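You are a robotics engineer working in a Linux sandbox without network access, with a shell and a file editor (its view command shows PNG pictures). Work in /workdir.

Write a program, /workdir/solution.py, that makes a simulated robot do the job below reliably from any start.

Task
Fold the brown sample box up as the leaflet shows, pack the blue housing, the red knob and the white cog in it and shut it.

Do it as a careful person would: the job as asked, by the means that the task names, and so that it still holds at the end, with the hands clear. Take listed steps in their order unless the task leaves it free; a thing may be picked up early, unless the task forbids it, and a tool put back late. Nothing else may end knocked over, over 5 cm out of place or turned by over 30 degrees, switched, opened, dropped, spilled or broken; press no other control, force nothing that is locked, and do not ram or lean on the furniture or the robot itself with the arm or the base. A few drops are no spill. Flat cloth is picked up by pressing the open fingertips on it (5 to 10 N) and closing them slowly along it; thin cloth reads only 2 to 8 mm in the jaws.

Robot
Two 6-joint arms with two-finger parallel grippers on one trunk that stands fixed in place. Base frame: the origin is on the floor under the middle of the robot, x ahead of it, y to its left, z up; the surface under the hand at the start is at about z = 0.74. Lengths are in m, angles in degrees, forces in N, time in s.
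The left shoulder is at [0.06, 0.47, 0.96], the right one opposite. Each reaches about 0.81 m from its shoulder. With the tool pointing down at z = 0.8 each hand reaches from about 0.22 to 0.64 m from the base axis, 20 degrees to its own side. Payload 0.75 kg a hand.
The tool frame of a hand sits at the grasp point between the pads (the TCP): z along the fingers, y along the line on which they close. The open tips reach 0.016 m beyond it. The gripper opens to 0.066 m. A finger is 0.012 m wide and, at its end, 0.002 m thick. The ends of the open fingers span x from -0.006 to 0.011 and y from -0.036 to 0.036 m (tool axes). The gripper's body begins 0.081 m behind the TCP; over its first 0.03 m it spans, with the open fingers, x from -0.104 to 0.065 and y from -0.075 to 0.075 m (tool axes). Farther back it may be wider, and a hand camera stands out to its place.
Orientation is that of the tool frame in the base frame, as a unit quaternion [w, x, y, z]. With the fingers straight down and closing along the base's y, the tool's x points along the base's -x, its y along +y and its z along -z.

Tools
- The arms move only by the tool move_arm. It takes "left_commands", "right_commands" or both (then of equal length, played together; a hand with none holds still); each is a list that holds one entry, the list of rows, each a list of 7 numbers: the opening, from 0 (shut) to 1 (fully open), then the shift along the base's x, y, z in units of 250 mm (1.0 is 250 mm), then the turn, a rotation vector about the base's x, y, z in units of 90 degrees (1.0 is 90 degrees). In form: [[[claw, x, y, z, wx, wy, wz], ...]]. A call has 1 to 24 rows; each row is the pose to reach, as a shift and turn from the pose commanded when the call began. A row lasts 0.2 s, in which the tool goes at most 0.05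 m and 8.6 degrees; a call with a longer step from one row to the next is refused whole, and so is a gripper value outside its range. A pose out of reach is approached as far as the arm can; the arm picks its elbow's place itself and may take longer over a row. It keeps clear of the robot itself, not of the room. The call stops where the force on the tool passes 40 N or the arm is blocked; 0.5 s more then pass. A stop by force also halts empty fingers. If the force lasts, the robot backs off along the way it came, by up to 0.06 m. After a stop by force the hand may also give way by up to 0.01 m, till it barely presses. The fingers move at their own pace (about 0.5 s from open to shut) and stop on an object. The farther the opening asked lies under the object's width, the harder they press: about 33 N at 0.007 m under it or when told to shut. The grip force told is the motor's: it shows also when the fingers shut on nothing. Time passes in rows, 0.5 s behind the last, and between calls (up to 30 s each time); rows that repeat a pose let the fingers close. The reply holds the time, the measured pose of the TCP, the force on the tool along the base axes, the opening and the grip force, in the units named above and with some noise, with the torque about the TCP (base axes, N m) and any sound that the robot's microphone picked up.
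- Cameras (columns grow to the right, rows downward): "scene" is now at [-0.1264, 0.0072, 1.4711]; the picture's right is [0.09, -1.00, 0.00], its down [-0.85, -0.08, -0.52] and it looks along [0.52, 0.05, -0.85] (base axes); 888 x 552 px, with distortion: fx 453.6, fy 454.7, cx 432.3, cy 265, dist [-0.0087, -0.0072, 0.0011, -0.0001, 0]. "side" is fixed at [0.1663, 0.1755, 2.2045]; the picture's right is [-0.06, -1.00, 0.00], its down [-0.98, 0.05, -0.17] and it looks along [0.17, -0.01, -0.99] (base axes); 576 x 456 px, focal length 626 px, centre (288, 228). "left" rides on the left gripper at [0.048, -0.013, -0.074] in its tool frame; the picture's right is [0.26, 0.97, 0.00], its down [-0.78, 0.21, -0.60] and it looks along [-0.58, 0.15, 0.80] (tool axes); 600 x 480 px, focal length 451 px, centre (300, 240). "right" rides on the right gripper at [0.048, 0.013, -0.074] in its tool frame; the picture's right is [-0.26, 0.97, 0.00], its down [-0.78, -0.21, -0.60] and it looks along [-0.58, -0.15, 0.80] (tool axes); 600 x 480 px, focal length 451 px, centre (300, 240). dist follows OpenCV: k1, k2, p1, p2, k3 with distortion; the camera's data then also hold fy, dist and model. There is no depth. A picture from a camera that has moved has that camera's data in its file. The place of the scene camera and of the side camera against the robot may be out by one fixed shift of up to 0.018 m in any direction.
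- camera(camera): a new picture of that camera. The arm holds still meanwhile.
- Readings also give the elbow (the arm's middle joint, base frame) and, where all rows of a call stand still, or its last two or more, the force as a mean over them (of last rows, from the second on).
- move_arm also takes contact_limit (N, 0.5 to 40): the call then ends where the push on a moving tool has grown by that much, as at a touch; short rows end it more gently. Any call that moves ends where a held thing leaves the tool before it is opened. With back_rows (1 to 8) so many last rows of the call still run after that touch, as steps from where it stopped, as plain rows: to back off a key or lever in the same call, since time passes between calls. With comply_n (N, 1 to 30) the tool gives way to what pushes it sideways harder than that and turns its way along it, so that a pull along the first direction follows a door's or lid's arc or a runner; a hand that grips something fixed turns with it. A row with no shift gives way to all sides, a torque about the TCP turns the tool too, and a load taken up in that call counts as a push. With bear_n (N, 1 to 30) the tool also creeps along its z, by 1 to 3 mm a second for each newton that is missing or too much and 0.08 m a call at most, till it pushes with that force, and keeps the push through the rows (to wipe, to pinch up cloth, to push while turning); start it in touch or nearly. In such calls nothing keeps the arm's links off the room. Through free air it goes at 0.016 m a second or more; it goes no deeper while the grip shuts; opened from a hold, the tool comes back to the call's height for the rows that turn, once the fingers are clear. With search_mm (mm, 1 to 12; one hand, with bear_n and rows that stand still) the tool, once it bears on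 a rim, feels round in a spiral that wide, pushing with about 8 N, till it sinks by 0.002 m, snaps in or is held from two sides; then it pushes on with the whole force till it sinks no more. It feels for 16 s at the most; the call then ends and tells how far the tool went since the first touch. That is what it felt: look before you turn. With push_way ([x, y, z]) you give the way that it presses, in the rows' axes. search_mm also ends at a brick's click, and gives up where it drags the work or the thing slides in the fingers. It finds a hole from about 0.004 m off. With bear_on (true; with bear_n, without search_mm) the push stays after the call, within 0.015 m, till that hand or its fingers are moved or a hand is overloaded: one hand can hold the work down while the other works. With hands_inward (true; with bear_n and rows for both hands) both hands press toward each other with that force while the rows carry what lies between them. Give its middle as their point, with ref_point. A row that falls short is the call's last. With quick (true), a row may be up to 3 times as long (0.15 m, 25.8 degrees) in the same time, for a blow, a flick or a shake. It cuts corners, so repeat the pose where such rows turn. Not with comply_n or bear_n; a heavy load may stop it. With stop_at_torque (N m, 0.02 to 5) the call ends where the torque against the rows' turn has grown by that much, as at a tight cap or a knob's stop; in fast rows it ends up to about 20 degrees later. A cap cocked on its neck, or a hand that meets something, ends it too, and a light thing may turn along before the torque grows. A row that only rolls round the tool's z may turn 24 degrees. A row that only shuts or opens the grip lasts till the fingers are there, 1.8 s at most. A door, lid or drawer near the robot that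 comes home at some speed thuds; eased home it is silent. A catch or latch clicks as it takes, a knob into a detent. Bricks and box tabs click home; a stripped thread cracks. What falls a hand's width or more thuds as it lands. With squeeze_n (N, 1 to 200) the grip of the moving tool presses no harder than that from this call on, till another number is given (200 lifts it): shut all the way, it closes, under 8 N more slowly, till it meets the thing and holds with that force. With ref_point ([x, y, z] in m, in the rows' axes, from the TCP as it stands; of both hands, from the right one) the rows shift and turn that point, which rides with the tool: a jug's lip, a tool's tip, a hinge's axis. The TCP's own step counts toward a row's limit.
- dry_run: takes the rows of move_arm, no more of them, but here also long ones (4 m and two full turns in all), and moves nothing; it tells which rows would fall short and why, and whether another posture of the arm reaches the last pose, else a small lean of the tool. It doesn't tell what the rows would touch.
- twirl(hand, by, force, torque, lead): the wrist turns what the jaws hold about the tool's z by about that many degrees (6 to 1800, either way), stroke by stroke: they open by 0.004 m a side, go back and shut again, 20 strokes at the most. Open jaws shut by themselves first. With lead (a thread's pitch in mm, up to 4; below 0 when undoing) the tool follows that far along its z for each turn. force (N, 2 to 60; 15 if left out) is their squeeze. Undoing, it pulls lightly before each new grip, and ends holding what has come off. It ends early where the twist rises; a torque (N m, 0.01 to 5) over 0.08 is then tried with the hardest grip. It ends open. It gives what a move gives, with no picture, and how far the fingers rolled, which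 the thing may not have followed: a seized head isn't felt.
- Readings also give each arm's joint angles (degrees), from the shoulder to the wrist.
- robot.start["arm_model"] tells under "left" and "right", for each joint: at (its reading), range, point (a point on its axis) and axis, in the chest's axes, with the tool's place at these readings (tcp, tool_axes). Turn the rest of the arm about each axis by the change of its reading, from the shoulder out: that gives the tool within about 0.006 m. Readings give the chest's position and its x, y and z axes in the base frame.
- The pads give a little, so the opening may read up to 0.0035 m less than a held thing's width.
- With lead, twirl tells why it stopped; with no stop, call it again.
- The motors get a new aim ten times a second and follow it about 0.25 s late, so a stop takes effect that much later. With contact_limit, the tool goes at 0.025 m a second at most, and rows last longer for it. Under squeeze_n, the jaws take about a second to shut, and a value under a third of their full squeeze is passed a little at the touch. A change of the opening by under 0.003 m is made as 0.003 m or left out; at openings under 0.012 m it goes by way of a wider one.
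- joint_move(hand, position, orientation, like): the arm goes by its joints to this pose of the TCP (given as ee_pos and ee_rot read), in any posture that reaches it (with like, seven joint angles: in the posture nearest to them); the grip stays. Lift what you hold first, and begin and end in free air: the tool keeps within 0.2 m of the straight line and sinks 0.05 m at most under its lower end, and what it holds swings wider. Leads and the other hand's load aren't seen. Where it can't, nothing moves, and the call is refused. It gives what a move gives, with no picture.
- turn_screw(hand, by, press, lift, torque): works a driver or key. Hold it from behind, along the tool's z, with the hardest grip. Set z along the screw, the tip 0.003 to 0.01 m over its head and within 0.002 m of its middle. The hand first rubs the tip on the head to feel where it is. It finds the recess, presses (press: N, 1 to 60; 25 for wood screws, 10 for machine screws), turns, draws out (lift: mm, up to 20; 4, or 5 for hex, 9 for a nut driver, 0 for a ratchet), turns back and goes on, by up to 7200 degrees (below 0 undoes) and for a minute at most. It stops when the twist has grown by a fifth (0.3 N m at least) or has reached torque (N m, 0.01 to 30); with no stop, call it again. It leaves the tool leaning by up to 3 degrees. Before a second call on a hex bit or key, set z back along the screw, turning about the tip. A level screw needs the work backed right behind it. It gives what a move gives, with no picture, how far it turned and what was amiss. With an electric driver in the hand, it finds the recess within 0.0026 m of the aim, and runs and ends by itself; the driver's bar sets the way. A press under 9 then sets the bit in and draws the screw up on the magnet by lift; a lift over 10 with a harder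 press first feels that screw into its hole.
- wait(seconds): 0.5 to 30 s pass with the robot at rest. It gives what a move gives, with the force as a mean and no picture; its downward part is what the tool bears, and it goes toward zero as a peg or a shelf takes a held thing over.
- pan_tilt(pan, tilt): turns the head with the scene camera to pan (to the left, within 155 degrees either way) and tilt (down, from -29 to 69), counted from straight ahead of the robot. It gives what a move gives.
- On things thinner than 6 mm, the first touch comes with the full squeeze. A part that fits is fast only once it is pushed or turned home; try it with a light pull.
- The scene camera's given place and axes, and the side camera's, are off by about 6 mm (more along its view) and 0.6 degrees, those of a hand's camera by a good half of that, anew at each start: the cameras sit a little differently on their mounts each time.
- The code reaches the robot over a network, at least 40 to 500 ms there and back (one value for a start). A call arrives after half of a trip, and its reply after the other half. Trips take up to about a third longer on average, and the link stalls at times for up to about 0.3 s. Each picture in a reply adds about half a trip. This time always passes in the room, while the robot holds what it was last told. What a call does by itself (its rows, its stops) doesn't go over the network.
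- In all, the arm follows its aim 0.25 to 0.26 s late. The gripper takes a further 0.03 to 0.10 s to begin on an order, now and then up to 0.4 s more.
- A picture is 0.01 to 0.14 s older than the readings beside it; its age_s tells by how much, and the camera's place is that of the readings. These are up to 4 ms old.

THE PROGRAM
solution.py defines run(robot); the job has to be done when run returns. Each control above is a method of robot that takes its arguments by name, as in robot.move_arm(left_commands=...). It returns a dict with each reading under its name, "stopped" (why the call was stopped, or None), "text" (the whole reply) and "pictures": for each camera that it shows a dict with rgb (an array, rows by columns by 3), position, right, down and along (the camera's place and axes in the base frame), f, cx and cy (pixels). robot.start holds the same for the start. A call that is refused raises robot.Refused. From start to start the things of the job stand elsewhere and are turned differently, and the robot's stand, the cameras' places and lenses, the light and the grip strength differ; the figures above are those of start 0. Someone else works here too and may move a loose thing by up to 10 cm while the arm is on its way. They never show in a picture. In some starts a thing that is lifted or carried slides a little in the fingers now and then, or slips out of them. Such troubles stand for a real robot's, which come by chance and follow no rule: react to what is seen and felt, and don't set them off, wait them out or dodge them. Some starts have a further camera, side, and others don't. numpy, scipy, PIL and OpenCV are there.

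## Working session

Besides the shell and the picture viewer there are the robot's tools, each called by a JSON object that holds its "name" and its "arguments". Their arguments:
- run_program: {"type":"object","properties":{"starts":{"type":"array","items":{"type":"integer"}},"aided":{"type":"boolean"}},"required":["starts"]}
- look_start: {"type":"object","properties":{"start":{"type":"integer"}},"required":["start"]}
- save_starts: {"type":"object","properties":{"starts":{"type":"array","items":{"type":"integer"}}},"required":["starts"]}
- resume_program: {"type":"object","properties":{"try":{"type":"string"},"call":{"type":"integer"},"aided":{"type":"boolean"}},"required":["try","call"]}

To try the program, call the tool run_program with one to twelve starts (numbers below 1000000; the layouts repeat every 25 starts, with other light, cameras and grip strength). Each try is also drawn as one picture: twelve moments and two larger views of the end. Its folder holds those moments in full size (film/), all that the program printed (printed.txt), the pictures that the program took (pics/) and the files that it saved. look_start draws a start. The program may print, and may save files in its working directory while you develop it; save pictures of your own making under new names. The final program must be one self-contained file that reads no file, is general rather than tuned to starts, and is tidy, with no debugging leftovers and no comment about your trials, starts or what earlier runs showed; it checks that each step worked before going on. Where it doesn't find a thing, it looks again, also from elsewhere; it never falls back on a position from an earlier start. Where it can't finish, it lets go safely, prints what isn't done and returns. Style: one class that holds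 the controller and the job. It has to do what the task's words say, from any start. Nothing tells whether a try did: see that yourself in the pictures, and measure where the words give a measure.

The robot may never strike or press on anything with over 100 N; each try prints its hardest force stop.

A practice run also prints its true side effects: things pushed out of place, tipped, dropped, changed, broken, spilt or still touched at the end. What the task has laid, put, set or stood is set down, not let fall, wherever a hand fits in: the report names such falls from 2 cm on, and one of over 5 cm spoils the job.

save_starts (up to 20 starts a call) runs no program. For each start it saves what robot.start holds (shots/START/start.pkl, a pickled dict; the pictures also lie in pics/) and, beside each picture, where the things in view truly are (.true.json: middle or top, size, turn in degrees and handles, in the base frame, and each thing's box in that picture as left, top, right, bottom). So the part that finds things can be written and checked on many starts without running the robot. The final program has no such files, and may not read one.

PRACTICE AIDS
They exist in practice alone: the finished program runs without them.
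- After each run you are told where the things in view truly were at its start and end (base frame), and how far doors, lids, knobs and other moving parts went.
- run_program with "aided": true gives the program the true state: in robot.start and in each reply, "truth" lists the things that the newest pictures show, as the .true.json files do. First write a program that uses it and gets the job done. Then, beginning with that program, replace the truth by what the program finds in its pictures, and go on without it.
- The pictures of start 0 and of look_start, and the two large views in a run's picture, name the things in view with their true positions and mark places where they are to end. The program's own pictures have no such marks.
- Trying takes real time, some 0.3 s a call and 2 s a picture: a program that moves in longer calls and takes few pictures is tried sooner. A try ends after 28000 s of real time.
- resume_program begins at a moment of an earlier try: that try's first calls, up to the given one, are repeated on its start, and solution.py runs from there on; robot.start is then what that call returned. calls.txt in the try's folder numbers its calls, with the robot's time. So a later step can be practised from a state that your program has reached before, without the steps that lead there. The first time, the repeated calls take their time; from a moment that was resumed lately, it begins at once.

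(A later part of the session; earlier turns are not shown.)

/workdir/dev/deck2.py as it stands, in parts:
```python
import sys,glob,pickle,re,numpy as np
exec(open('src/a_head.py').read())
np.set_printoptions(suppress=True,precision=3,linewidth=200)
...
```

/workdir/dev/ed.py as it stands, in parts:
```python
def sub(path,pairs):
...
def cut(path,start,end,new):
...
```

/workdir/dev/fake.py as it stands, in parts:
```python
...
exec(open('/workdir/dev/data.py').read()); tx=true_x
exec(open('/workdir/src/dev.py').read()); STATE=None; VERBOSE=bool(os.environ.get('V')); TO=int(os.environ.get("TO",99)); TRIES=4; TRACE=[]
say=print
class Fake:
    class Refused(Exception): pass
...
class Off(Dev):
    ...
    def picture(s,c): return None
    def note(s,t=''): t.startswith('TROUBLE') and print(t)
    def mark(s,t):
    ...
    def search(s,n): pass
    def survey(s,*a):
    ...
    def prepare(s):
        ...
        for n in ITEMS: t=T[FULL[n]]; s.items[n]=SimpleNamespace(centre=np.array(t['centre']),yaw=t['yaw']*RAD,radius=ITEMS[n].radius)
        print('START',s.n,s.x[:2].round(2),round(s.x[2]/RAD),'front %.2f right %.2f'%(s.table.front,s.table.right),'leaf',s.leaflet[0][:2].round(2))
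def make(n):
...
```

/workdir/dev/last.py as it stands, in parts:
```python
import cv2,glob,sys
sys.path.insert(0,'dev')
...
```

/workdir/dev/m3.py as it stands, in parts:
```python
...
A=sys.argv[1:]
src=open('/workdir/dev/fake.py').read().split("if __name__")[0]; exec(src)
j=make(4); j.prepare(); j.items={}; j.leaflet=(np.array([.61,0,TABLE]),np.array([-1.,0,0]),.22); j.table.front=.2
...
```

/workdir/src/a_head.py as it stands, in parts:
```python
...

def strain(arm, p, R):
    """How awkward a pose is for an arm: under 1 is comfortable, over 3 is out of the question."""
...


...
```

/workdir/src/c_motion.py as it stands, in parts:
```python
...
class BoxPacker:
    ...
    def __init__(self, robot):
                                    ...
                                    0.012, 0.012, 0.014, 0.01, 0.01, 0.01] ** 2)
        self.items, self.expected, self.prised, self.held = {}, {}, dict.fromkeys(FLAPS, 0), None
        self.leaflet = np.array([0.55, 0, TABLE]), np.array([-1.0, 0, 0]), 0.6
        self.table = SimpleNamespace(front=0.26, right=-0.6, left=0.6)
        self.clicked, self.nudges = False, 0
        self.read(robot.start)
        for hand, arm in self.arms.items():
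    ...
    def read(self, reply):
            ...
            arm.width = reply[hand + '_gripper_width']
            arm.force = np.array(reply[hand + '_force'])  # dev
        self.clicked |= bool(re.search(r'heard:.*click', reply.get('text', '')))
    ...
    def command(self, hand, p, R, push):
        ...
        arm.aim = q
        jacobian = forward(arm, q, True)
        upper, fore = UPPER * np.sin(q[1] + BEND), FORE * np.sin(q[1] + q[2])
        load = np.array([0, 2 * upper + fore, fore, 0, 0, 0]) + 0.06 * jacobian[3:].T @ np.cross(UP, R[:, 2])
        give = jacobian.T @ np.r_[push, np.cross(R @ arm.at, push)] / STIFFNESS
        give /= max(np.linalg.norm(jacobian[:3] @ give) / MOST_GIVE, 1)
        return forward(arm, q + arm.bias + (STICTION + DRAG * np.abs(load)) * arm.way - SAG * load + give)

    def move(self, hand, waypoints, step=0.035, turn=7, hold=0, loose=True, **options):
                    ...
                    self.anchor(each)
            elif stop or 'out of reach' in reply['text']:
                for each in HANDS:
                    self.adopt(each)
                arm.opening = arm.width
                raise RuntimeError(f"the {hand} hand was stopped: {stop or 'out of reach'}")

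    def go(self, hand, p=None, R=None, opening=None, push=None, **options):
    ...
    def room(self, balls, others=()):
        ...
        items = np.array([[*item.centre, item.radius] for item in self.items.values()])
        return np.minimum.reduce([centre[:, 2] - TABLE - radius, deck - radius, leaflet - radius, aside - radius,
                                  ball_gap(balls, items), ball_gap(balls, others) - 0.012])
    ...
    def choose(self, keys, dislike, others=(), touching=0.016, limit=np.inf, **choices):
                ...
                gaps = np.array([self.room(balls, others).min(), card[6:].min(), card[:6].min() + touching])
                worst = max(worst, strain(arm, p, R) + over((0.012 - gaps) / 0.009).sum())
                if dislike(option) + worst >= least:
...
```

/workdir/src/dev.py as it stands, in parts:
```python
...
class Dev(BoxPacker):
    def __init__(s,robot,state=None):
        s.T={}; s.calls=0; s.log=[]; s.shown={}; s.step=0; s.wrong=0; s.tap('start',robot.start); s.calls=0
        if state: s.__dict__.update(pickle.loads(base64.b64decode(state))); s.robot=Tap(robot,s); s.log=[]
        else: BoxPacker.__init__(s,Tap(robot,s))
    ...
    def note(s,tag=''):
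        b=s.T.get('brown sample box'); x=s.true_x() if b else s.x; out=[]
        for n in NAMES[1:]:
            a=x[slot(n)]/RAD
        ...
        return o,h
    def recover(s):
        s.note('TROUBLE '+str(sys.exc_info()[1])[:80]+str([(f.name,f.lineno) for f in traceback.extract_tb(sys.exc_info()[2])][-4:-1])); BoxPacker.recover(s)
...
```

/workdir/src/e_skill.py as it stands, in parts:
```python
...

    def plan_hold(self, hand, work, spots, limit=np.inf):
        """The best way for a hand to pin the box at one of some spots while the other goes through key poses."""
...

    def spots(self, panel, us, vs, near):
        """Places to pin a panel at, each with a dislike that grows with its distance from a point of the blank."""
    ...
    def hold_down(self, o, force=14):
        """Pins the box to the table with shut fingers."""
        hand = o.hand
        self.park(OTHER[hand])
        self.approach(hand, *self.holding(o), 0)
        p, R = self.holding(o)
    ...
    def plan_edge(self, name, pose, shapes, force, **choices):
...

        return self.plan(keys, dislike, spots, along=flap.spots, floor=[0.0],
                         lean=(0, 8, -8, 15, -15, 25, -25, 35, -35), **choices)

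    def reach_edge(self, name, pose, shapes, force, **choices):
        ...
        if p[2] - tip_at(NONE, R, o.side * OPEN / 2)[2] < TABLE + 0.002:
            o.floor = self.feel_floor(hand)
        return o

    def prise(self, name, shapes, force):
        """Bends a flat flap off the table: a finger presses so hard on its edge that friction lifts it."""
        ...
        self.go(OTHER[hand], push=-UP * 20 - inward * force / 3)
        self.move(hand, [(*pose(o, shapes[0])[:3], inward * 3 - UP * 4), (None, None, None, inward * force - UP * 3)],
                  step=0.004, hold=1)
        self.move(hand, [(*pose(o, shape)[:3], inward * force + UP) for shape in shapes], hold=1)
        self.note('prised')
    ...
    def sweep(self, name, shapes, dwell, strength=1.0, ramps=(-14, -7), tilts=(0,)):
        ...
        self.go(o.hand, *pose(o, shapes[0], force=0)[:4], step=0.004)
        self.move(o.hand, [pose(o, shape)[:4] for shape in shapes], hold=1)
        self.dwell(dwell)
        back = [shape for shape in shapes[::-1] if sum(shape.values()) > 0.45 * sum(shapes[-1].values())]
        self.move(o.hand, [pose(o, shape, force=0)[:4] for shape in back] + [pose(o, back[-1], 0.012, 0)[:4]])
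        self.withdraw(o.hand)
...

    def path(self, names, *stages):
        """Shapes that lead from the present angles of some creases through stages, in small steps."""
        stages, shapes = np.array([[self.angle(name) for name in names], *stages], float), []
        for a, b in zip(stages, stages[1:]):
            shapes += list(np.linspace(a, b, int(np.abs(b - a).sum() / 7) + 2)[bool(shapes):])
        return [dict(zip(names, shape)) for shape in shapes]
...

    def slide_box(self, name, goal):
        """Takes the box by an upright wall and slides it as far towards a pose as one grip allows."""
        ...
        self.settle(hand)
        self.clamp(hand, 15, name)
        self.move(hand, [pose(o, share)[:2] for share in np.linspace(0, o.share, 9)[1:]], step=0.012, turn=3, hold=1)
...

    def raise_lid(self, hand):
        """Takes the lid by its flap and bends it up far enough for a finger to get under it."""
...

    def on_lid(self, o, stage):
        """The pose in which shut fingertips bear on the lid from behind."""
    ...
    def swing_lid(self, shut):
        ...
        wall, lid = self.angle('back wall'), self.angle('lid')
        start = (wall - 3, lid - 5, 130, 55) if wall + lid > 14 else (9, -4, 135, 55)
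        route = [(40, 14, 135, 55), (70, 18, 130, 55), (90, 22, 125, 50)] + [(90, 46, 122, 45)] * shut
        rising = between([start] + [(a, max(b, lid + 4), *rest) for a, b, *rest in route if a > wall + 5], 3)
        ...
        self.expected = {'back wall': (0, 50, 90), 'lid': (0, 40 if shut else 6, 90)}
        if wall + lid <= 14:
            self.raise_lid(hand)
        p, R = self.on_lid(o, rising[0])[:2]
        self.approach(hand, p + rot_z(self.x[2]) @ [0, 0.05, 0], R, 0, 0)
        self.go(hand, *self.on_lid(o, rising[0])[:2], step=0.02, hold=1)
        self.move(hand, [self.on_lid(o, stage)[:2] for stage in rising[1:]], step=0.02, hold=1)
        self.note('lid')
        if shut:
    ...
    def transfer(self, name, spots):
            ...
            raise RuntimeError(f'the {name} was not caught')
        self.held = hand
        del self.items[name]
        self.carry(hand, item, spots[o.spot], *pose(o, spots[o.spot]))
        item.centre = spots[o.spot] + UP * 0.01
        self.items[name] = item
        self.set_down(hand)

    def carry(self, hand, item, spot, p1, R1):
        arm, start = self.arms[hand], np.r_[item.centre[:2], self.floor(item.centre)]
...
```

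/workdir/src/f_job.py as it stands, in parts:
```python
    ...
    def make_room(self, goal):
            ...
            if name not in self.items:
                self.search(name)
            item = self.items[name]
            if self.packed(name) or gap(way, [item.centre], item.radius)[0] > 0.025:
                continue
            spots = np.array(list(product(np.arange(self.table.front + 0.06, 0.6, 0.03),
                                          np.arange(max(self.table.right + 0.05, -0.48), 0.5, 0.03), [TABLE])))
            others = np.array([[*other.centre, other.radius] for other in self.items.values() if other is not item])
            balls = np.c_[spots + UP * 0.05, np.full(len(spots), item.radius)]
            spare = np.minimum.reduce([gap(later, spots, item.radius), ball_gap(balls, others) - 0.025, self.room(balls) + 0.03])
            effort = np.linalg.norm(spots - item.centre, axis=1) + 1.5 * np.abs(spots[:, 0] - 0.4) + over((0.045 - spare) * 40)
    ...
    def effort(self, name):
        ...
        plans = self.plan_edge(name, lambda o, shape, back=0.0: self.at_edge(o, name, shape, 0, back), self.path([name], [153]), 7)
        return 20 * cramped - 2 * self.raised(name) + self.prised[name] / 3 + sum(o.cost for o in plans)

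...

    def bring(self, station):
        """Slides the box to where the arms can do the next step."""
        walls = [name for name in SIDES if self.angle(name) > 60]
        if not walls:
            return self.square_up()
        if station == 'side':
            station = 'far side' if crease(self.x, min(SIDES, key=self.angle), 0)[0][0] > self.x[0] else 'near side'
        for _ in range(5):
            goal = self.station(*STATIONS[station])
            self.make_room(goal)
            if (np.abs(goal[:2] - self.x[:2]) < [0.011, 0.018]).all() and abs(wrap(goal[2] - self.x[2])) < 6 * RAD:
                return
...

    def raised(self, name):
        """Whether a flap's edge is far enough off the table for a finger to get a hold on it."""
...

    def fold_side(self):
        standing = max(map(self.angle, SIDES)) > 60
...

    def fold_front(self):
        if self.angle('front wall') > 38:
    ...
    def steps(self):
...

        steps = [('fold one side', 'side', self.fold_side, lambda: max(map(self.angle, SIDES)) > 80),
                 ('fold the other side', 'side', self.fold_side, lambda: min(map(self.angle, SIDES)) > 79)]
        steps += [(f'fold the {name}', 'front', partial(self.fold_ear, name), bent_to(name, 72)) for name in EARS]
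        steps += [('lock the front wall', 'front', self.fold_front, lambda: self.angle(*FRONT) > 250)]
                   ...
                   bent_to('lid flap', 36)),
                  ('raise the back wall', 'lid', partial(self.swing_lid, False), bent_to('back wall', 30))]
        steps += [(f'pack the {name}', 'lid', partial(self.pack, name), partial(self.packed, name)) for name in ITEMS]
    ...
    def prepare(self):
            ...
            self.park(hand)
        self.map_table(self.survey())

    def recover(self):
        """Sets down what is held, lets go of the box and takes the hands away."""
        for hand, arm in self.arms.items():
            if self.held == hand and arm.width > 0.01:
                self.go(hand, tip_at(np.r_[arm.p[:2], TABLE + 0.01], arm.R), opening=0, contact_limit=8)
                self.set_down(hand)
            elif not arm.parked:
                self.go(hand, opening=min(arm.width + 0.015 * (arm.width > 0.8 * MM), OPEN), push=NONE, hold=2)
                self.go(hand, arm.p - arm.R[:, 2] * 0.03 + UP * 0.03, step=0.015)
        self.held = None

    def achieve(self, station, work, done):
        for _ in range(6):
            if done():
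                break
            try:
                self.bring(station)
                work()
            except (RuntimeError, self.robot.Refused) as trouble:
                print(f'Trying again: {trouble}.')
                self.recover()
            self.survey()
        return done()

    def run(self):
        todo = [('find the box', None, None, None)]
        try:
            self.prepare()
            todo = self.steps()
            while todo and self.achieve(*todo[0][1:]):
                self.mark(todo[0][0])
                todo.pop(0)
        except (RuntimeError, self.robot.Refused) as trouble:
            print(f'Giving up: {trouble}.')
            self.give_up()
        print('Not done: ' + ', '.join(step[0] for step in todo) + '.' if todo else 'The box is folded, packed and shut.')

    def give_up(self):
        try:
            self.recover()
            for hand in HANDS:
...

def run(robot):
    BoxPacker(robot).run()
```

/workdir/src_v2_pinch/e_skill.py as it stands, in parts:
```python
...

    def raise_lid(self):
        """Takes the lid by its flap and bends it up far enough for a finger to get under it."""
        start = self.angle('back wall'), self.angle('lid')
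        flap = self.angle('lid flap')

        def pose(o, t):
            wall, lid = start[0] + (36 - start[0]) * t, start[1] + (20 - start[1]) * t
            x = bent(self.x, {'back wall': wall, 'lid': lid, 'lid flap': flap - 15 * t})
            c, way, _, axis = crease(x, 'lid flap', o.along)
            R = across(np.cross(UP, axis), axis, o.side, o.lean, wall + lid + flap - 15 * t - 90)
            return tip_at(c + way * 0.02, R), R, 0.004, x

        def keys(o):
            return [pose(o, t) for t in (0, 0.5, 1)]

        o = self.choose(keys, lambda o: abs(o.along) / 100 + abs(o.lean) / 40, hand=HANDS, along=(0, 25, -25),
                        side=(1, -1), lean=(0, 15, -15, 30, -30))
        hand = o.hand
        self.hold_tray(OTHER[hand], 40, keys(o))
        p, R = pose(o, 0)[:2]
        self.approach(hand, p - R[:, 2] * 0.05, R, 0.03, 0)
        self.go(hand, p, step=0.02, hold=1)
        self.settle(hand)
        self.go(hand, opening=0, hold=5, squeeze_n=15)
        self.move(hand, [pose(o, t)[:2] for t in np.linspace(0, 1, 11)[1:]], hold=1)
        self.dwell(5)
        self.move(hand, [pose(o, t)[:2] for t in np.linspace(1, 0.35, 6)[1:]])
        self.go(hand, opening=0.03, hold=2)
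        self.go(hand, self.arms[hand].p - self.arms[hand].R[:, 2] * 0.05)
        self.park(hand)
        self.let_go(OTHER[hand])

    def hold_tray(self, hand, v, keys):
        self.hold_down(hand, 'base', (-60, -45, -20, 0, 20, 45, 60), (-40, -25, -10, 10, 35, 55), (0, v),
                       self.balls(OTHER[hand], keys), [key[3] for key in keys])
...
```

```bash
cd /workdir; python3 dev/nt.py 067_start1; echo; python3 dev/nt.py 067_start6; grep -h "== " runs/067_start[16]/notes.txt | tr '\n' ' '; python3 - <<'EOF'
import glob,pickle,re
S=set()
for f in glob.glob('/workdir/runs/0[0-6]*/log.pkl'):
    try: L=pickle.load(open(f,'rb'))
    except: continue
    for l in L:
        if isinstance(l,dict):
            for m in re.finditer(r"as far as the arm can: ([^\n]*)",l.get('text','')):
                if 'rows' in m[1] or ';' in m[1].split(')')[1]: S.add(m[1][:200])
print(*list(S)[:4],sep='\n')
EOF
```

```text
== 2 [63] fold one side
[67] TROUBLE the housing is not where it was seen[achieve bring make_room ] l:e-1,1,1 F8,-3,-5 w66 @464,-86,-2
[241] survey rs=90 rfe=86 @359,-4,0 err 6,2,-0.3 rfe+11 w0.02
[266] survey lbe=84 @360,-3,-1 err 6,3,0.1 rfe+11 w0.01
[292] survey rbe=85 @361,-4,-1 err 6,2,-0.4 rfe+10 w0.01
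[315] survey fw=-0 wt=12 iw=1 @361,-3,-2 err 5,2,0.4 wt-10 iw+7 rfe+10 w0.01
[341] survey fw=47 wt=14 iw=3 lfe=87 rfe=87 @361,-3,-2 err 6,2,0.7 wt-11 iw+6 rfe+9 w0.01
   SOUND heard: click, click
[573] look l:e1,0,1 F-2,1,-8 w0 r:e-2,-3,1 F1,1,1 w8 bw=11 lid=-0 fl=43 @378,-34,0 err 5,6,0.5  w0.21
[573] TROUBLE the box is not as it was seen[achieve w swing_lid ] l:e1,0,1 F-2,1,-8 w0 r:e-2,-3,1 F1,1,1 w8 @378,-34,0
[596] peak l:e2,3,1 F-9,7,-2 w2 r:e0,-2,0 F5,6,-1 w8 lid=10 fl=39 @378,-34,1 t1
[602] TROUBLE left row 14 F[approach travel move ] l:e0,0,0 F2,0,2 w0 r:e0,0,0 F-1,0,0 w8 lid=-1 fl=42 @376,-34,1
[627] peak l:e2,3,-0 F-9,7,-2 w2 r:e3,-0,0 F-3,-7,4 w8 lid=10 fl=38 @377,-34,1 t1
[633] TROUBLE left row 14 F[approach travel move ] l:e0,0,0 F-0,-0,4 w0 r:e0,0,0 F-3,-5,0 w8 lid=-1 fl=41 @376,-34,2

    plan_nudge left push=167 lean=0 roll=90 leng=0.085 cost=3.72
[83] survey rs=19 @456,107,111 err -3,3,-0.2  w0.03
[100] TROUBLE left row 23 F[fold_flap sweep move ] l:e0,0,0 F6,-4,4 w66 r:e0,0,0 F-4,-5,3 w0 rs=144 rfe=-23 rbe=-23 @456,107,111
    slide_box left alon=-40 side=-1 lean=0 shar=0.4 cost=3.11
    slide_box left alon=0 side=-1 lean=0 shar=1 cost=5.45
    transfer right turn=30 spin=0 lean=40 cost=3.76
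    slide_box left alon=0 side=-1 lean=0 shar=1 cost=5.01
[311] survey ls=87 lfe=86 @364,-4,180 err -0,2,0.0 lfe+10 w0.01
[334] survey rfe=81 @365,0,177 err 1,3,0.7 lfe+12 w0.01
[360] survey ls=87 lbe=85 @365,0,177 err 1,3,0.7 lfe+12 w0.01
[388] survey rbe=84 @367,-2,179 err 0,3,0.1 lfe+11 w0.01
[413] survey @366,-2,179 err 0,2,0.2 wt-9 iw+7 lfe+11 w0.01
[437] survey fw=47 wt=13 iw=3 rfe=85 @366,-2,179 err 1,2,0.0 wt-10 iw+6 lfe+9 w0.01
   SOUND heard: click, click
[653] peak l:e1,-0,0 F-3,6,4 w9 r:e0,-0,-1 F-9,-10,-2 w2 lid=14 fl=42 @381,32,179 t1
[660] TROUBLE right row 2 (right hand): the force on the tool[settle go move ] l:e0,0,0 F-1,0,0 w9 r:e0,0,0 F3,1,-1 w0 bw=12 lid=-1 fl=46 @382,32,179
[686] peak l:e1,-0,0 F-5,7,5 w8 r:e2,-3,0 F-8,-8,-2 w2 lid=10 fl=42 @382,33,179
[692] TROUBLE right row 14 (right hand): the force on the too[approach travel move ] l:e0,0,0 F-2,2,3 w8 r:e0,0,0 F2,0,2 w0 lid=-1 fl=44 @382,33,179
[716] peak l:e1,1,-0 F-3,3,4 w8 r:e1,-3,1 F-8,-8,-2 w2 lid=10 fl=39 @382,34,178
[722] TROUBLE right row 14 (right hand): the force on the too[approach travel move ] l:e0,0,0 F-3,3,2 w8 r:e0,0,0 F-2,-0,4 w0 lid=-1 fl=42 @382,34,178
== 1 [13] prepared == 2 [63] fold one side == 3 [176] fold the other side == 4 [215] fold the left front ear == 5 [241] fold the right front ear == 6 [266] fold the left back ear == 7 [292] fold the right back ear == 8 [366] lock the front wall == 9 [429] fold the left lid wing == 10 [483] fold the right lid wing == 11 [534] fold the lid flap == 1 [15] prepared == 2 [215] fold one side == 3 [270] fold the other side == 4 [311] fold the left front ear == 5 [334] fold the right front ear == 6 [360] fold the left back ear == 7 [388] fold the right back ear == 8 [465] lock the front wall == 9 [529] fold the left lid wing == 10 [576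] fold the right lid wing == 11 [627] fold the lid flap row 1 (row 1: joint 6 at its end (1 is at the shoulder); short by 0.005 m and 7.0 degrees)
row 2 (row 2: joint 2 at its end (1 is at the shoulder); short by 0.01 m and 0.0 degrees)
row 3 (row 3: joint 6 at its end (1 is at the shoulder); short by 0.006 m and 2.0 degrees)
row 1 (row 1: joint 6 at its end (1 is at the shoulder); short by 0.011 m and 6.0 degrees)
```

```bash
cd /workdir; python3 dev/nt.py 067_start1 534 640 | cut -c1-150 | head -24; python3 dev/lg.py 067_start1 592 603 left;  python3 dev/lg.py 067_start6 652 661 right; ls runs/067_start1/pics | tail -12 | tr '\n' ' '; python3 dev/last.py 067_start1 -11 -5
```

```text
[534] survey fl=46 @394,-137,0 err 5,4,0.4  w0.01
== 11 [534] fold the lid flap
[542] clamped r:e1,-2,-2 F1,1,2 w2 @394,-137,0
[547] survey @378,-31,0 err 5,2,0.2  w0.02
[556] clamped r:e-2,-2,0 F-0,-0,-1 w8 @378,-33,0
[563] clamped l:e-0,-1,-1 F-6,2,3 w2 r:e-2,-2,0 F0,1,-0 w8 fl=45 @378,-33,0
[564] peak l:e1,2,-1 F-14,10,-2 w2 r:e-2,-3,1 F1,-1,-0 w8 lid=14 fl=41 @378,-33,0 t1
[573] look l:e1,0,1 F-2,1,-8 w0 r:e-2,-3,1 F1,1,1 w8 bw=11 lid=-0 fl=43 @378,-34,0 err 5,6,0.5  w0.21
[573] TROUBLE the box is not as it was seen[achieve w swing_lid ] l:e1,0,1 F-2,1,-8 w0 r:e-2,-3,1 F1,1,1 w8 @378,-34,0
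[581] survey @378,-34,0 err 5,3,0.7  w0.02
[588] clamped r:e-0,-1,-0 F5,7,-2 w8 @378,-34,0
[595] clamped l:e-0,-1,0 F-4,2,4 w2 r:e-0,-1,-0 F5,7,-1 w8 @378,-34,1
[596] peak l:e2,3,1 F-9,7,-2 w2 r:e0,-2,0 F5,6,-1 w8 lid=10 fl=39 @378,-34,1 t1
[602] TROUBLE left row 14 F[approach travel move ] l:e0,0,0 F2,0,2 w0 r:e0,0,0 F-1,0,0 w8 lid=-1 fl=42 @376,-34,1
[612] survey @377,-34,1 err 5,2,0.3  w0.01
[618] clamped r:e2,1,0 F-2,-1,2 w8 @376,-33,1
[626] clamped l:e-2,0,-2 F-0,0,4 w2 r:e2,1,0 F-1,-2,3 w8 @376,-33,1
[627] peak l:e2,3,-0 F-9,7,-2 w2 r:e3,-0,0 F-3,-7,4 w8 lid=10 fl=38 @377,-34,1 t1
[633] TROUBLE left row 14 F[approach travel move ] l:e0,0,0 F-0,-0,4 w0 r:e0,0,0 F-3,-5,0 w8 lid=-1 fl=41 @376,-34,2
[595] clamped l:e-0,-1,0 F-4,2,4 w2 r:e-0,-1,-0 F5,7,-1 w8 @378,-34,1
[596] peak l:e2,3,1 F-9,7,-2 w2 r:e0,-2,0 F5,6,-1 w8 lid=10 fl=39 @378,-34,1 t1
[602] TROUBLE left row 14 F[approach travel move ] l:e0,0,0 F2,0,2 w0 r:e0,0,0 F-1,0,0 w8 lid=-1 fl=42 @376,-34,1
[652] clamped l:e1,-0,0 F-2,9,5 w9 r:e1,1,2 F7,-1,1 w2 fl=46 @382,33,179
[653] peak l:e1,-0,0 F-3,6,4 w9 r:e0,-0,-1 F-9,-10,-2 w2 lid=14 fl=42 @381,32,179 t1
[660] TROUBLE right row 2 (right hand): the force on the tool[settle go move ] l:e0,0,0 F-1,0,0 w9 r:e0,0,0 F3,1,-1 w0 bw=12 lid=-1 fl=46 @382,32,179
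652 [377.7, -280.4, 769.8] F[7, -1, 1] w2.2 g18 lw=102.2 lbe=84.7 ls=90.0 rs=90.3 fl=46.4 rbe=83.5 rfe=89.7 fw=90.1 lfe=89.7 rw=99.5 wt=79.8 iw=100.6 @382,33,179 
653 [380.3, -198.2, 922.5] F[-9, -10, -2] w2.2 g17 lid=14.4 rs=89.4 fl=42.1 rbe=84.6 @381,32,179 1
654 [380.5, -198.1, 922.4] F[-9, -9, -1] w2.2 g17 lid=13.5 @381,32,179 1
655 [378.0, -266.9, 829.1] F[4, -2, 4] w2.2 g17 lid=1.2 fl=45.6 @382,32,179 
656 [378.3, -266.6, 829.1] F[4, 0, 0] w30.1 g0 lid=-0.4 @382,32,179 
657 [376.8, -287.3, 873.0] F[-2, 0, -8] w30.1 g0  @382,32,179 
658 [307.7, -448.1, 988.2] F[10, 1, 1] w30.1 g0 lbe=85.4 bw=12.0 @382,32,179 
659 [375.4, -294.6, 774.9] F[-10, 1, 26] w0.0 g26  @382,33,179 
660 [376.2, -294.0, 774.4] F[3, 1, -1] w0.0 g0  @382,32,179 
661 [376.6, -293.9, 774.5] F[4, 0, 0] w0.0 g0 iw=99.8 @382,32,179 
628_right.json 628_right.png 634_left.json 634_left.png 656_scene.json 656_scene.png 660_right.json 660_right.png 666_left.json 666_left.png 687_scene.json 687_scene.png 
```

View /workdir/v/m.png

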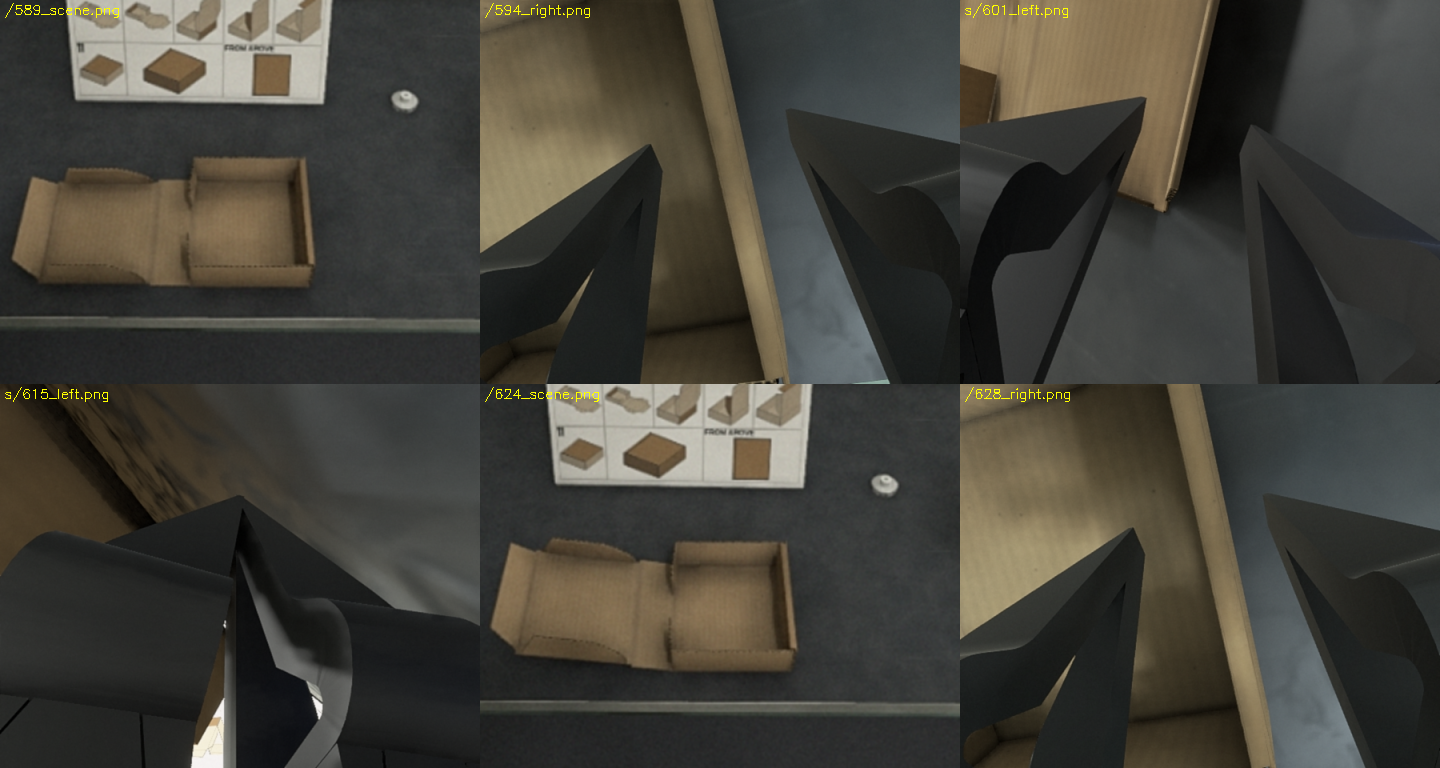

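```bash
cd /workdir; python3 dev/nt.py 067_start1 13 176 | cut -c1-130 | grep -v "floor\|gripped\|set down"; echo;  python3 dev/nt.py 067_start6 15 270 | cut -c1-130 | grep -v "floor\|gripped\|set down\|nudge -\|nudge 0"; python3 - <<'EOF'
import pickle
for r,n in (('067_start1','blue housing'),('067_start6','red knob')):
    L=pickle.load(open(f'/workdir/runs/{r}/log.pkl','rb')); last=None
    for l in L:
        c=l['T'].get(n,{}).get('centre')
        if c and (last is None or abs(c[0]-last[0])+abs(c[1]-last[1])>.01): print(r,l['call'],c); last=c
EOF
```

```text
[13] survey @462,-85,-2 err 4,3,-0.6  w0.03
    namespace(front=np.float64(0.2500000000000001), right=np.float64(-0.5639999999999998), left=np.float64(0.6)) (array([0.64, 0.0
== 1 [13] prepared
[32] prised l:e11,0,11 F-14,5,1 w66 r:e-2,-2,-0 F9,2,17 w0 ls=44 @463,-86,-2
[38] survey ls=27 @463,-86,-2 err 3,4,-0.0  w0.03
[56] peak l:e1,-1,-0 F6,-5,12 w0 r:e-5,5,6 F-16,-11,25 w66 ls=148 lfe=-28 lbe=-28 @464,-86,-2
[63] survey ls=93 lfe=-39 lbe=-39 @464,-86,-2 err 3,4,0.0  w0.03
== 2 [63] fold one side
[67] TROUBLE the housing is not where it was seen[achieve bring make_room ] l:e-1,1,1 F8,-3,-5 w66 @464,-86,-2
[71] survey @464,-86,-2 err 3,4,0.0  w0.03
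[89] survey @464,-86,-2 err 3,4,0.0  w0.03
[109] survey @464,-86,-2 err 3,4,0.0  w0.03
[117] clamped r:e1,0,1 F-2,-2,2 w2 @465,-86,-2
[122] survey ls=91 @358,-48,-1 err 5,3,-0.3  w0.01
[141] prised l:e0,1,-2 F-6,0,17 w0 r:e-2,-2,1 F22,3,-3 w66 rs=30 @358,-48,-1
[147] survey rs=10 @358,-48,-1 err 5,3,-0.2  w0.01
[168] peak l:e-0,3,-1 F-1,-0,14 w0 r:e9,-3,8 F3,-3,22 w65 rs=145 rfe=-24 rbe=-24 @358,-48,-1
[176] survey rs=92 rfe=-36 rbe=-36 @358,-48,-1 err 5,3,-0.2  w0.01
== 3 [176] fold the other side

[15] survey @424,186,116 err -6,3,-0.0  w0.02
    namespace(front=np.float64(0.20217454923896744), right=np.float64(-0.5219999999999998), left=np.float64(0.6)) (array([0.67, 0.
== 1 [15] prepared
    plan_nudge left push=167 lean=0 roll=90 leng=0.085 cost=3.72
[29] nudge 1.4 l:e1,1,0 F-7,6,2 w0 @455,110,111
[33] survey @455,110,111 err -4,2,0.5  w0.03
[50] prised l:e-4,-31,12 F0,-1,-8 w66 r:e-1,-1,-1 F5,-2,18 w0 rs=3 @456,110,111
[56] survey @456,110,111 err -5,3,0.3  w0.03
[57] survey @456,110,111 err -5,3,0.3  w0.03
[77] prised l:e2,-13,13 F-6,11,-1 w66 r:e-1,-1,0 F8,-0,16 w0 rs=45 @456,107,111
[83] survey rs=19 @456,107,111 err -3,3,-0.2  w0.03
[100] TROUBLE left row 23 F[fold_flap sweep move ] l:e0,0,0 F6,-4,4 w66 r:e0,0,0 F-4,-5,3 w0 rs=144 rfe=-23 rbe=-23 @456,107,111
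[109] survey rs=79 rfe=-8 rbe=-8 @458,106,110 err -3,4,0.1  w0.03
[125] survey @458,106,110 err -3,4,0.1  w0.03
[134] clamped l:e0,-0,1 F6,-4,1 w2 rs=74 @457,108,110
[140] survey @395,58,158 err -3,4,0.2  w0.01
    slide_box left alon=-40 side=-1 lean=0 shar=0.4 cost=3.11
[146] clamped l:e1,-3,1 F-2,4,3 w2 @395,58,158
[151] survey @382,52,166 err -4,4,0.6  w0.01
    slide_box left alon=0 side=-1 lean=0 shar=1 cost=5.45
[158] clamped l:e0,2,-0 F5,-9,-0 w2 @383,52,166
[163] survey @360,35,179 err -3,4,0.7  w0.01
[184] prised l:e-3,2,3 F25,-5,-2 w66 r:e-1,-0,-1 F-6,-1,17 w1 ls=32 @360,35,179
[190] survey ls=11 @360,35,179 err -3,3,0.6  w0.01
[208] peak l:e9,0,7 F6,-1,19 w66 r:e-0,0,1 F3,4,15 w1 ls=143 lfe=-16 lbe=-16 @360,35,179
[215] survey ls=86 lfe=-13 lbe=-13 @360,35,179 err -3,4,0.6  w0.01
== 2 [215] fold one side
    transfer right turn=30 spin=0 lean=40 cost=3.76
[232] survey @360,35,179 err -3,4,0.7  w0.01
    slide_box left alon=0 side=-1 lean=0 shar=1 cost=5.01
[239] clamped l:e1,-0,-1 F-2,10,3 w2 rs=76 @363,35,179
[244] survey @411,34,179 err -2,4,0.3  w0.02
[263] peak l:e-0,2,4 F-13,15,18 w66 r:e1,-0,0 F4,3,16 w0 rs=149 rfe=-34 rbe=-34 @411,34,179
[270] survey rs=92 @411,34,179 err -2,4,0.4  w0.02
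== 3 [270] fold the other side
067_start1 1 [0.407, 0.352, 0.75]
067_start1 64 [0.42, 0.299, 0.75]
067_start1 82 [0.4, 0.416, 0.764]
067_start6 1 [0.554, -0.073, 0.75]
067_start6 225 [0.594, -0.026, 0.763]
```

```bash
cd /workdir; cp -r src src_v5; cat > /tmp/e4.py <<'EOF'
exec(open('/workdir/dev/ed.py').read())
sub('a_head.py',[("def strain(arm, p, R):",'''def yielding(arm, q, push):
    """How far the joints give under a push at the hand's point of contact."""
    jacobian, R = forward(arm, q, True), forward(arm, q)[1]
    give = jacobian.T @ np.r_[push, np.cross(R @ arm.at, push)] / STIFFNESS
    return give / max(np.linalg.norm(jacobian[:3] @ give) / MOST_GIVE, 1)


def strain(arm, p, R):''')])
sub('c_motion.py',[
("""        jacobian = forward(arm, q, True)
""",""),
("0.06 * jacobian[3:].T @ np.cross(UP, R[:, 2])","0.06 * forward(arm, q, True)[3:].T @ np.cross(UP, R[:, 2])"),
("""        give = jacobian.T @ np.r_[push, np.cross(R @ arm.at, push)] / STIFFNESS
        give /= max(np.linalg.norm(jacobian[:3] @ give) / MOST_GIVE, 1)
        return forward(arm, q + arm.bias + (STICTION + DRAG * np.abs(load)) * arm.way - SAG * load + give)
""","""        friction = (STICTION + DRAG * np.abs(load)) * arm.way
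        return forward(arm, q + arm.bias + friction - SAG * load + yielding(arm, q, push))
"""),
("np.array(reply[hand + '_force'])  # dev","np.array(reply[hand + '_force'])"),
("self.clicked, self.nudges = False, 0\n        self.read","self.clicked, self.nudges, self.troubles = False, 0, 0\n        self.read"),
("self.items, self.expected, self.prised, self.held = {}, {}, dict.fromkeys(FLAPS, 0), None",
 "self.items, self.expected, self.held, self.stowed = {}, {}, None, set()\n        self.prised, self.swept = dict.fromkeys(FLAPS, 0), dict.fromkeys(FLAPS, 0)"),
("""            elif stop or 'out of reach' in reply['text']:
                for each in HANDS:
                    self.adopt(each)
                arm.opening = arm.width
                raise RuntimeError(f"the {hand} hand was stopped: {stop or 'out of reach'}")
""","""            elif stop:
                for each in HANDS:
                    self.adopt(each)
                arm.opening = arm.width
                raise RuntimeError(f'the {hand} hand was {stop}')
            elif short := re.search(r'out of reach.*?: (.*?) \\((.*)', reply['text']):
                self.note('SHORT ' + short[0][42:])
                if str(len(part)) in re.findall(r'\\d+', short[1]):
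                    self.adopt(hand)
                    self.anchor(hand)
                    raise RuntimeError(f'the {hand} hand fell short ({short[2]}')
"""),
("centre[:, 2] - TABLE - radius, deck","centre[:, 2] - TABLE - 1.2 * radius, deck"),
("                worst = max(worst, strain(arm, p, R) + over((0.012 - gaps) / 0.009).sum())",
 "                worst = max(worst, strain(arm, p, R) + over((0.012 + 0.004 * self.troubles - gaps) / 0.009).sum())"),
])
cut('e_skill.py','    def plan_hold','    def spots(self','''    def plan_hold(self, hand, states, others, spots, limit):
        """The best way for a hand to pin the box at one of some spots, clear of the other hand's work."""
        def keys(o):
            o.panel, o.u, o.v, _ = spots[o.spot]
            p, R = self.holding(o)
            return [(p, R, 0, x) for x in states] + [(p + UP * 0.04, R, 0, self.x)]

        return self.choose(keys, lambda o: spots[o.spot][3] + abs(o.turn) / 200 + abs(o.lean - 25) / 100
                           + abs(o.roll) / 400 + 9 * (o.lean * abs(o.roll) > 2400),
                           others, 0.004, limit, hand=[hand], spot=range(len(spots)),
                           turn=(0, 20, -20, 40, -40, 60, -60), lean=(15, 25, 35, 45), roll=(0, 45, -45, 90, -90))

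    def plan(self, keys, dislike, spots, push=NONE, **choices):
        """The best way for one hand to do some work with a push, and for the other to pin the box meanwhile."""
        ways = [self.choose(keys, dislike, hand=[hand], side=[side], **choices) for hand in HANDS for side in (1, -1)]
        best, least = None, np.inf
        for o in sorted(ways, key=lambda o: o.cost):
            if o.cost > least - 0.3:
                break
            arm, work = self.arms[o.hand], keys(o)
            joints = [inverse(arm, p, R) for p, R, *_ in work] * bool(push.any())
            sent = [(*forward(arm, q + yielding(arm, q, push)), OPEN) for q in joints]
            hold = self.plan_hold(OTHER[o.hand], [key[3] for key in work], self.balls(o.hand, work + sent), spots(o),
                                  least - o.cost)
            if hold:
                best, least = (o, hold), o.cost + hold.cost
        return best

''')
sub('e_skill.py',[
("""        return self.plan(keys, dislike, spots, along=flap.spots, floor=[0.0],
""","""        return self.plan(keys, dislike, spots, -edges[flap.spots[0]][1] * force, along=flap.spots, floor=[0.0],
"""),
("""        self.move(hand, [(*pose(o, shapes[0])[:3], inward * 3 - UP * 4), (None, None, None, inward * force - UP * 3)],
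                  step=0.004, hold=1)
""","""        self.move(hand, [(*pose(o, shapes[0], 0.01)[:3], inward * 5 - UP * 4), pose(o, shapes[0])[:3]], step=0.003, hold=2)
        self.note('at edge')
        self.move(hand, [(None, None, None, inward * force * share - UP * 4) for share in (0.5, 0.75, 1)], hold=1)
        self.note('pressed')
"""),
("""        self.move(o.hand, [pose(o, shape)[:4] for shape in shapes], hold=1)
        self.dwell(dwell)
        back = [shape for shape in shapes[::-1] if sum(shape.values()) > 0.45 * sum(shapes[-1].values())]
""","""        self.swept[name] += 1
        done = [shape for shape in shapes if sum(shape.values()) < 142]
        self.move(o.hand, [pose(o, shape)[:4] for shape in done], hold=1)
        for shape in self.path([name], [shapes[-1][name]], start=[done[-1][name]], step=4)[1:] * (len(done) < len(shapes)):
            if np.linalg.norm(self.arms[o.hand].force) > 30:
                break
            done.append(shape)
            self.go(o.hand, *pose(o, shape)[:4], hold=1)
        self.dwell(dwell)
        back = [shape for shape in done[::-1] if sum(shape.values()) > 0.45 * sum(shapes[-1].values())]
"""),
("""    def path(self, names, *stages):
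        \"\"\"Shapes that lead from the present angles of some creases through stages, in small steps.\"\"\"
        stages, shapes = np.array([[self.angle(name) for name in names], *stages], float), []
""","""    def path(self, names, *stages, start=None, step=7):
        \"\"\"Shapes that lead from the present angles of some creases through stages, in small steps.\"\"\"
        stages, shapes = np.array([start or [self.angle(name) for name in names], *stages], float), []
"""),
("int(np.abs(b - a).sum() / 7) + 2","int(np.abs(b - a).sum() / step) + 2"),
("        self.feel_floor(hand)\n        self.note('set down')\n        self.go(hand, opening=min(OPEN, self.arms[hand].width + 0.01), push=NONE, hold=2)\n",
 "        self.rise(hand, self.feel_floor(hand) + MM, hold=1)\n        self.note('set down')\n        self.go(hand, opening=min(OPEN, self.arms[hand].width + 0.01), hold=2)\n"),
("        self.held = hand\n        del self.items[name]\n","        self.held = hand, arm.p, arm.R\n        del self.items[name]\n"),
("        self.items[name] = item\n        self.set_down(hand)\n","        self.items[name] = item\n        self.set_down(hand)\n        self.sight_item(name, self.picture(hand))\n"),
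])
cut('e_skill.py','    def slide_box','        hand = o.hand\n        self.park(OTHER[hand])\n        self.approach(hand, *pose(o, 0)[:2], 0.04, 0.05)','''    def slide_box(self, walls, goal):
        """Takes the box by an upright wall and slides it as far towards a pose as one grip allows."""
        def pose(o, share):
            x = bent(self.x, {o.wall: self.angle(o.wall) + o.flex})
            x[POSE] = self.on_way(goal, share)
            c, way, _, axis = crease(x, o.wall, o.along)
            R = across(np.cross(UP, axis), axis, o.side, o.lean, x[slot(o.wall)] / RAD - 90)
            return tip_at(c + way * 0.026, R), R, 0.03, x

        def keys(o):
            return [pose(o, o.share * t) for t in (0, 0.5, 1)]

        o = self.choose(keys, lambda o: abs(o.along) / 150 + abs(o.lean) / 60 + 4 * (1 - o.share) + o.flex / 10,
                        hand=HANDS, wall=walls, along=(0, 40, -40), side=(1, -1), lean=(0, 15, -15, 30, -30, 40, -40),
                        share=(1, 0.7, 0.4), flex=(0, 8) if len(walls) == 1 else (0,))
''')
sub('e_skill.py',[("self.clamp(hand, 15, name)","self.clamp(hand, 15, o.wall)")])
cut('e_skill.py','    def raise_lid','    def on_lid','''    def raise_lid(self):
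        """Takes the lid by its flap and bends it up far enough for a finger to get under it."""
        start, flap = np.array([self.angle('back wall'), self.angle('lid')]), self.angle('lid flap')

        def pose(o, t):
            wall, lid = start + ((o.goal, 14) - start) * t
            x = bent(self.x, {'back wall': wall, 'lid': lid, 'lid flap': flap - 14 * t})
            c, way, _, axis = crease(x, 'lid flap', o.along)
            R = across(np.cross(UP, axis), axis, o.side, o.lean, wall + lid + flap - 14 * t - 90)
            return tip_at(c + way * 0.02, R), R, 0.004, x

        def keys(o):
            return [pose(o, t) for t in (0, 0.5, 1)]

        o = self.choose(keys, lambda o: abs(o.along) / 100 + abs(o.lean) / 40 + (56 - o.goal) / 6, hand=HANDS,
                        along=(0, 25, -25), side=(1, -1), lean=(0, 15, -15, 30, -30), goal=(56, 50, 44))
        hand = o.hand
        self.park(hand)
        self.grip_front(OTHER[hand], keys(o))
        p, R = pose(o, 0)[:2]
        self.approach(hand, p - R[:, 2] * 0.05, R, 0.03, 0)
        self.go(hand, *pose(o, 0)[:2], step=0.02, hold=1)
        self.settle(hand)
        self.clamp(hand, 15, 'lid flap')
        self.expected = {'back wall': (0, set_angle(o.goal - 5), 42), 'lid': (-6, 0, 12)}
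        self.move(hand, [pose(o, t)[:2] for t in np.linspace(0, 1, 13)[1:]], hold=1)
        self.dwell(5)
        self.move(hand, [pose(o, t)[:2] for t in np.linspace(1, 0.4, 7)[1:]])
        self.x = pose(o, 0.4)[3]
        self.back_off(hand, 0.03, 0.05)
        self.back_off(OTHER[hand], 0.022, 0.08)
        self.x = bent(self.x, {'lid flap': flap})

''')
sub('e_skill.py',[
("        start = (wall - 3, lid - 5, 130, 55) if wall + lid > 14 else (9, -4, 135, 55)\n","        if wall + lid < 16:\n            return self.raise_lid()\n        start = wall - 3, lid - 5, 130, 55\n"),
("""        if wall + lid <= 14:
            self.raise_lid(hand)
        p, R = self.on_lid(o, rising[0])[:2]
        self.approach(hand, p + rot_z(self.x[2]) @ [0, 0.05, 0], R, 0, 0)
        self.go(hand, *self.on_lid(o, rising[0])[:2], step=0.02, hold=1)
""","""        p, R = self.on_lid(o, rising[0])[:2]
        self.travel(hand, p + rot_z(self.x[2]) @ [0, 0.06, 0], R, 0)
        self.settle(hand)
        self.go(hand, p, step=0.02, hold=1)
""")])
cut('f_job.py','    def bring','    def raised','''    def bring(self, station):
        """Slides the box to where the arms can do the next step."""
        for _ in range(5):
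            goal = self.station(*STATIONS[station])
            self.make_room(goal)
            if (np.abs(goal[:2] - self.x[:2]) < [0.011, 0.018]).all() and abs(wrap(goal[2] - self.x[2])) < 6 * RAD:
                return
            self.slide_box([name for name in SIDES if self.angle(name) > 60], goal)
            self.survey()

''')
cut('f_job.py','    def fold_side','    def fold_front','''    def nearer(self, name):
        return crease(self.x, name, 0)[0][0] < self.x[0]

    def standing(self):
        """The sides that stand well enough."""
        return [name for name in SIDES if self.angle(name) > (84 if self.swept[name] < 2 else 77)]

    def fold_side(self):
        names = [name for name in SIDES if name not in self.standing()]
        name = max(names, key=self.angle)
        if max(map(self.angle, SIDES)) < 60:
            self.square_up()
            name = min(names, key=self.effort)
        elif self.angle(name) < 60:
            self.bring('near side' if self.nearer(name) else 'far side')
        self.fold_flap(name, 163, 6)

''')
sub('f_job.py',[
("return 20 * cramped - 2 * self.raised(name) + self.prised[name] / 3 + sum(o.cost for o in plans)",
 "return (20 * cramped - 2 * self.raised(name) + self.prised[name] / 3 + 0.6 * self.nearer(name)\n                + sum(o.cost for o in plans))"),
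("np.arange(self.table.front + 0.06, 0.6, 0.03)","np.arange(self.table.front + 0.06, 0.53, 0.03)"),
("""        steps = [('fold one side', 'side', self.fold_side, lambda: max(map(self.angle, SIDES)) > 80),
                 ('fold the other side', 'side', self.fold_side, lambda: min(map(self.angle, SIDES)) > 79)]
""","""        steps = [('fold one side', None, self.fold_side, self.standing),
                 ('fold the other side', None, self.fold_side, lambda: len(self.standing()) == 2)]
"""),
("bent_to('back wall', 30)","bent_to('back wall', 40)"),
("""        self.search(name)
        if not self.packed(name):
            u, v = ITEMS[name].place
            self.transfer(name, [on_panel(self.x, 'base', u, v, 1.5)])

    def packed(self, name):
""","""        self.search(name)
        self.transfer(name, [on_panel(self.x, 'base', *ITEMS[name].place, 1.5)])
        self.stowed.add(name)

    def packed(self, name):
        return self.inside(name) and (name in self.stowed or self.troubles > 3)

    def inside(self, name):
"""),
("if self.packed(name) or gap(","if self.inside(name) or gap("),
])
cut('f_job.py','    def recover','def run(robot)','''    def recover(self):
        """Puts back what is held, lets go of the box and takes the hands away."""
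        if self.held and self.arms[self.held[0]].width > 0.01:
            hand, p, R = self.held
            here = self.arms[hand].p
            high = max(here[2], TABLE + 0.09)
            self.move(hand, [(np.r_[here[:2], high], None, 0), (np.r_[p[:2], high], R), (p,)], step=0.02, hold=1)
            self.set_down(hand)
        self.held = None
        for hand, arm in sorted(self.arms.items(), key=lambda entry: entry[1].width < 0.8 * MM):
            if not arm.parked:
                self.go(hand, arm.p + UP * 0.002, push=NONE)
                self.go(hand, opening=min(arm.width + 0.015 * (arm.width > 0.8 * MM), OPEN), hold=2)
                self.go(hand, arm.p - arm.R[:, 2] * 0.03 + UP * 0.03, step=0.015)
        for hand in HANDS:
            self.park(hand)

    def achieve(self, station, work, done):
        """Works on a step, and looks at the outcome, until it is done or there have been too many tries."""
        self.troubles, upset = 0, False
        for _ in range(8):
            try:
                if upset:
                    self.recover()
                    self.survey()
                    upset = False
                if not done():
                    if station:
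                        self.bring(station)
                    work()
                    self.survey()
                if done():
                    return True
            except (RuntimeError, self.robot.Refused) as trouble:
                print(f'Trying again: {trouble}.')
                self.note('TROUBLE')
                self.troubles, upset = self.troubles + 1, True
        return False

    def run(self):
        todo = [('find the box', None, self.prepare, lambda: self.prepared)] + self.steps()
        while todo and self.achieve(*todo[0][1:]):
            self.mark(todo[0][0])
            todo.pop(0)
        try:
            self.recover()
        except (RuntimeError, self.robot.Refused) as trouble:
            print(f'The hands could not be taken away: {trouble}.')
        print('Not done: ' + ', '.join(step[0] for step in todo) + '.' if todo else 'The box is folded, packed and shut.')


''')
sub('f_job.py',[("""        self.map_table(self.survey())
""","""        self.map_table(self.survey())
        self.prepared = True
"""),
("        todo = [('find the box', None, self.prepare, lambda: self.prepared)] + self.steps()\n","        todo = self.steps()\n"),
("        steps = [('fold one side'","        steps = [('find the box', None, self.prepare, lambda: self.prepared),\n                 ('fold one side'")])
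sub('c_motion.py',[("self.clicked, self.nudges, self.troubles = False, 0, 0","self.prepared, self.clicked, self.nudges, self.troubles = False, False, 0, 0")])
s=open('/workdir/src/dev.py').read()
i=s.index('    def recover(s):'); j=s.index('    def achieve')
s=s[:i]+"""    def steps(s): return BoxPacker.steps(s)[s.step:]
"""+s[j:]
s=s.replace("""        b=s.T.get('brown sample box'); x=s.true_x() if b else s.x; out=[]
""","""        if tag=='TROUBLE': tag+=' '+re.sub(r'the force on the tool passed its limit at|the (left|right) hand was stopped in| hand','',str(sys.exc_info()[1]))[:70].split('(the read')[0]+' <'+' '.join(f.name for f in traceback.extract_tb(sys.exc_info()[2])[2:] if f.name not in('move','w'))+'>'
        b=s.T.get('brown sample box'); x=s.true_x() if b else s.x; out=[]
""")
s=s.replace("        if state: s.__dict__.update(pickle.loads(base64.b64decode(state))); s.robot","        if state: s.__dict__.update(dict(nudges=0,troubles=0,prepared=True,stowed=set(),swept=dict.fromkeys(FLAPS,0))|pickle.loads(base64.b64decode(state))); s.robot")
s=s.replace("def run(robot):\n","def print(*a): say('PRINT',*a) if not str(a[0]).startswith('Trying') else 0\ndef run(robot):\n")
open('/workdir/src/dev.py','w').write(s)
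s=open('/workdir/dev/fake.py').read()
s=s.replace("say=print\n","import builtins; say=print=builtins.print\n").replace("        print('START'","        s.prepared=True; print('START'").replace("t.startswith('TROUBLE') and print(t)","t.startswith('TROUBLE') and print(t,sys.exc_info()[1])")
open('/workdir/dev/fake.py','w').write(s)
EOF
python3 /tmp/e4.py; time (V=1 python3 dev/fake.py 9 > /tmp/f1.txt 2>&1 & python3 dev/fake.py 2 > /tmp/f2.txt 2>&1; wait); cat /tmp/f1.txt /tmp/f2.txt | cut -c1-150
```

```text
Traceback (most recent call last):
  File "/workdir/dev/fake.py", line 3, in <module>
    from scipy.spatial.transform import Rotation as Ro
  File "scipy/spatial/_ckdtree.pyx", line 11, in init scipy.spatial._ckdtree
  File "/workdir/dev/nt.py", line 3, in <module>
    L=open(glob.glob(f'/workdir/runs/{sys.argv[1]}/notes.txt')[0]).read().split('\n')
           ~~~~~~~~~~~~~~~~~~~~~~~~~~~~~~~~~~~~~~~~~~~~~~~~~~~^^^
IndexError: list index out of range
Traceback (most recent call last):
  File "/workdir/dev/fake.py", line 3, in <module>
    from scipy.spatial.transform import Rotation as Ro
  File "scipy/spatial/_ckdtree.pyx", line 11, in init scipy.spatial._ckdtree
  File "/workdir/dev/nt.py", line 3, in <module>
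    L=open(glob.glob(f'/workdir/runs/{sys.argv[1]}/notes.txt')[0]).read().split('\n')
           ~~~~~~~~~~~~~~~~~~~~~~~~~~~~~~~~~~~~~~~~~~~~~~~~~~~^^^
IndexError: list index out of range
real	0m0.417s
user	0m0.329s
sys	0m0.115s
```

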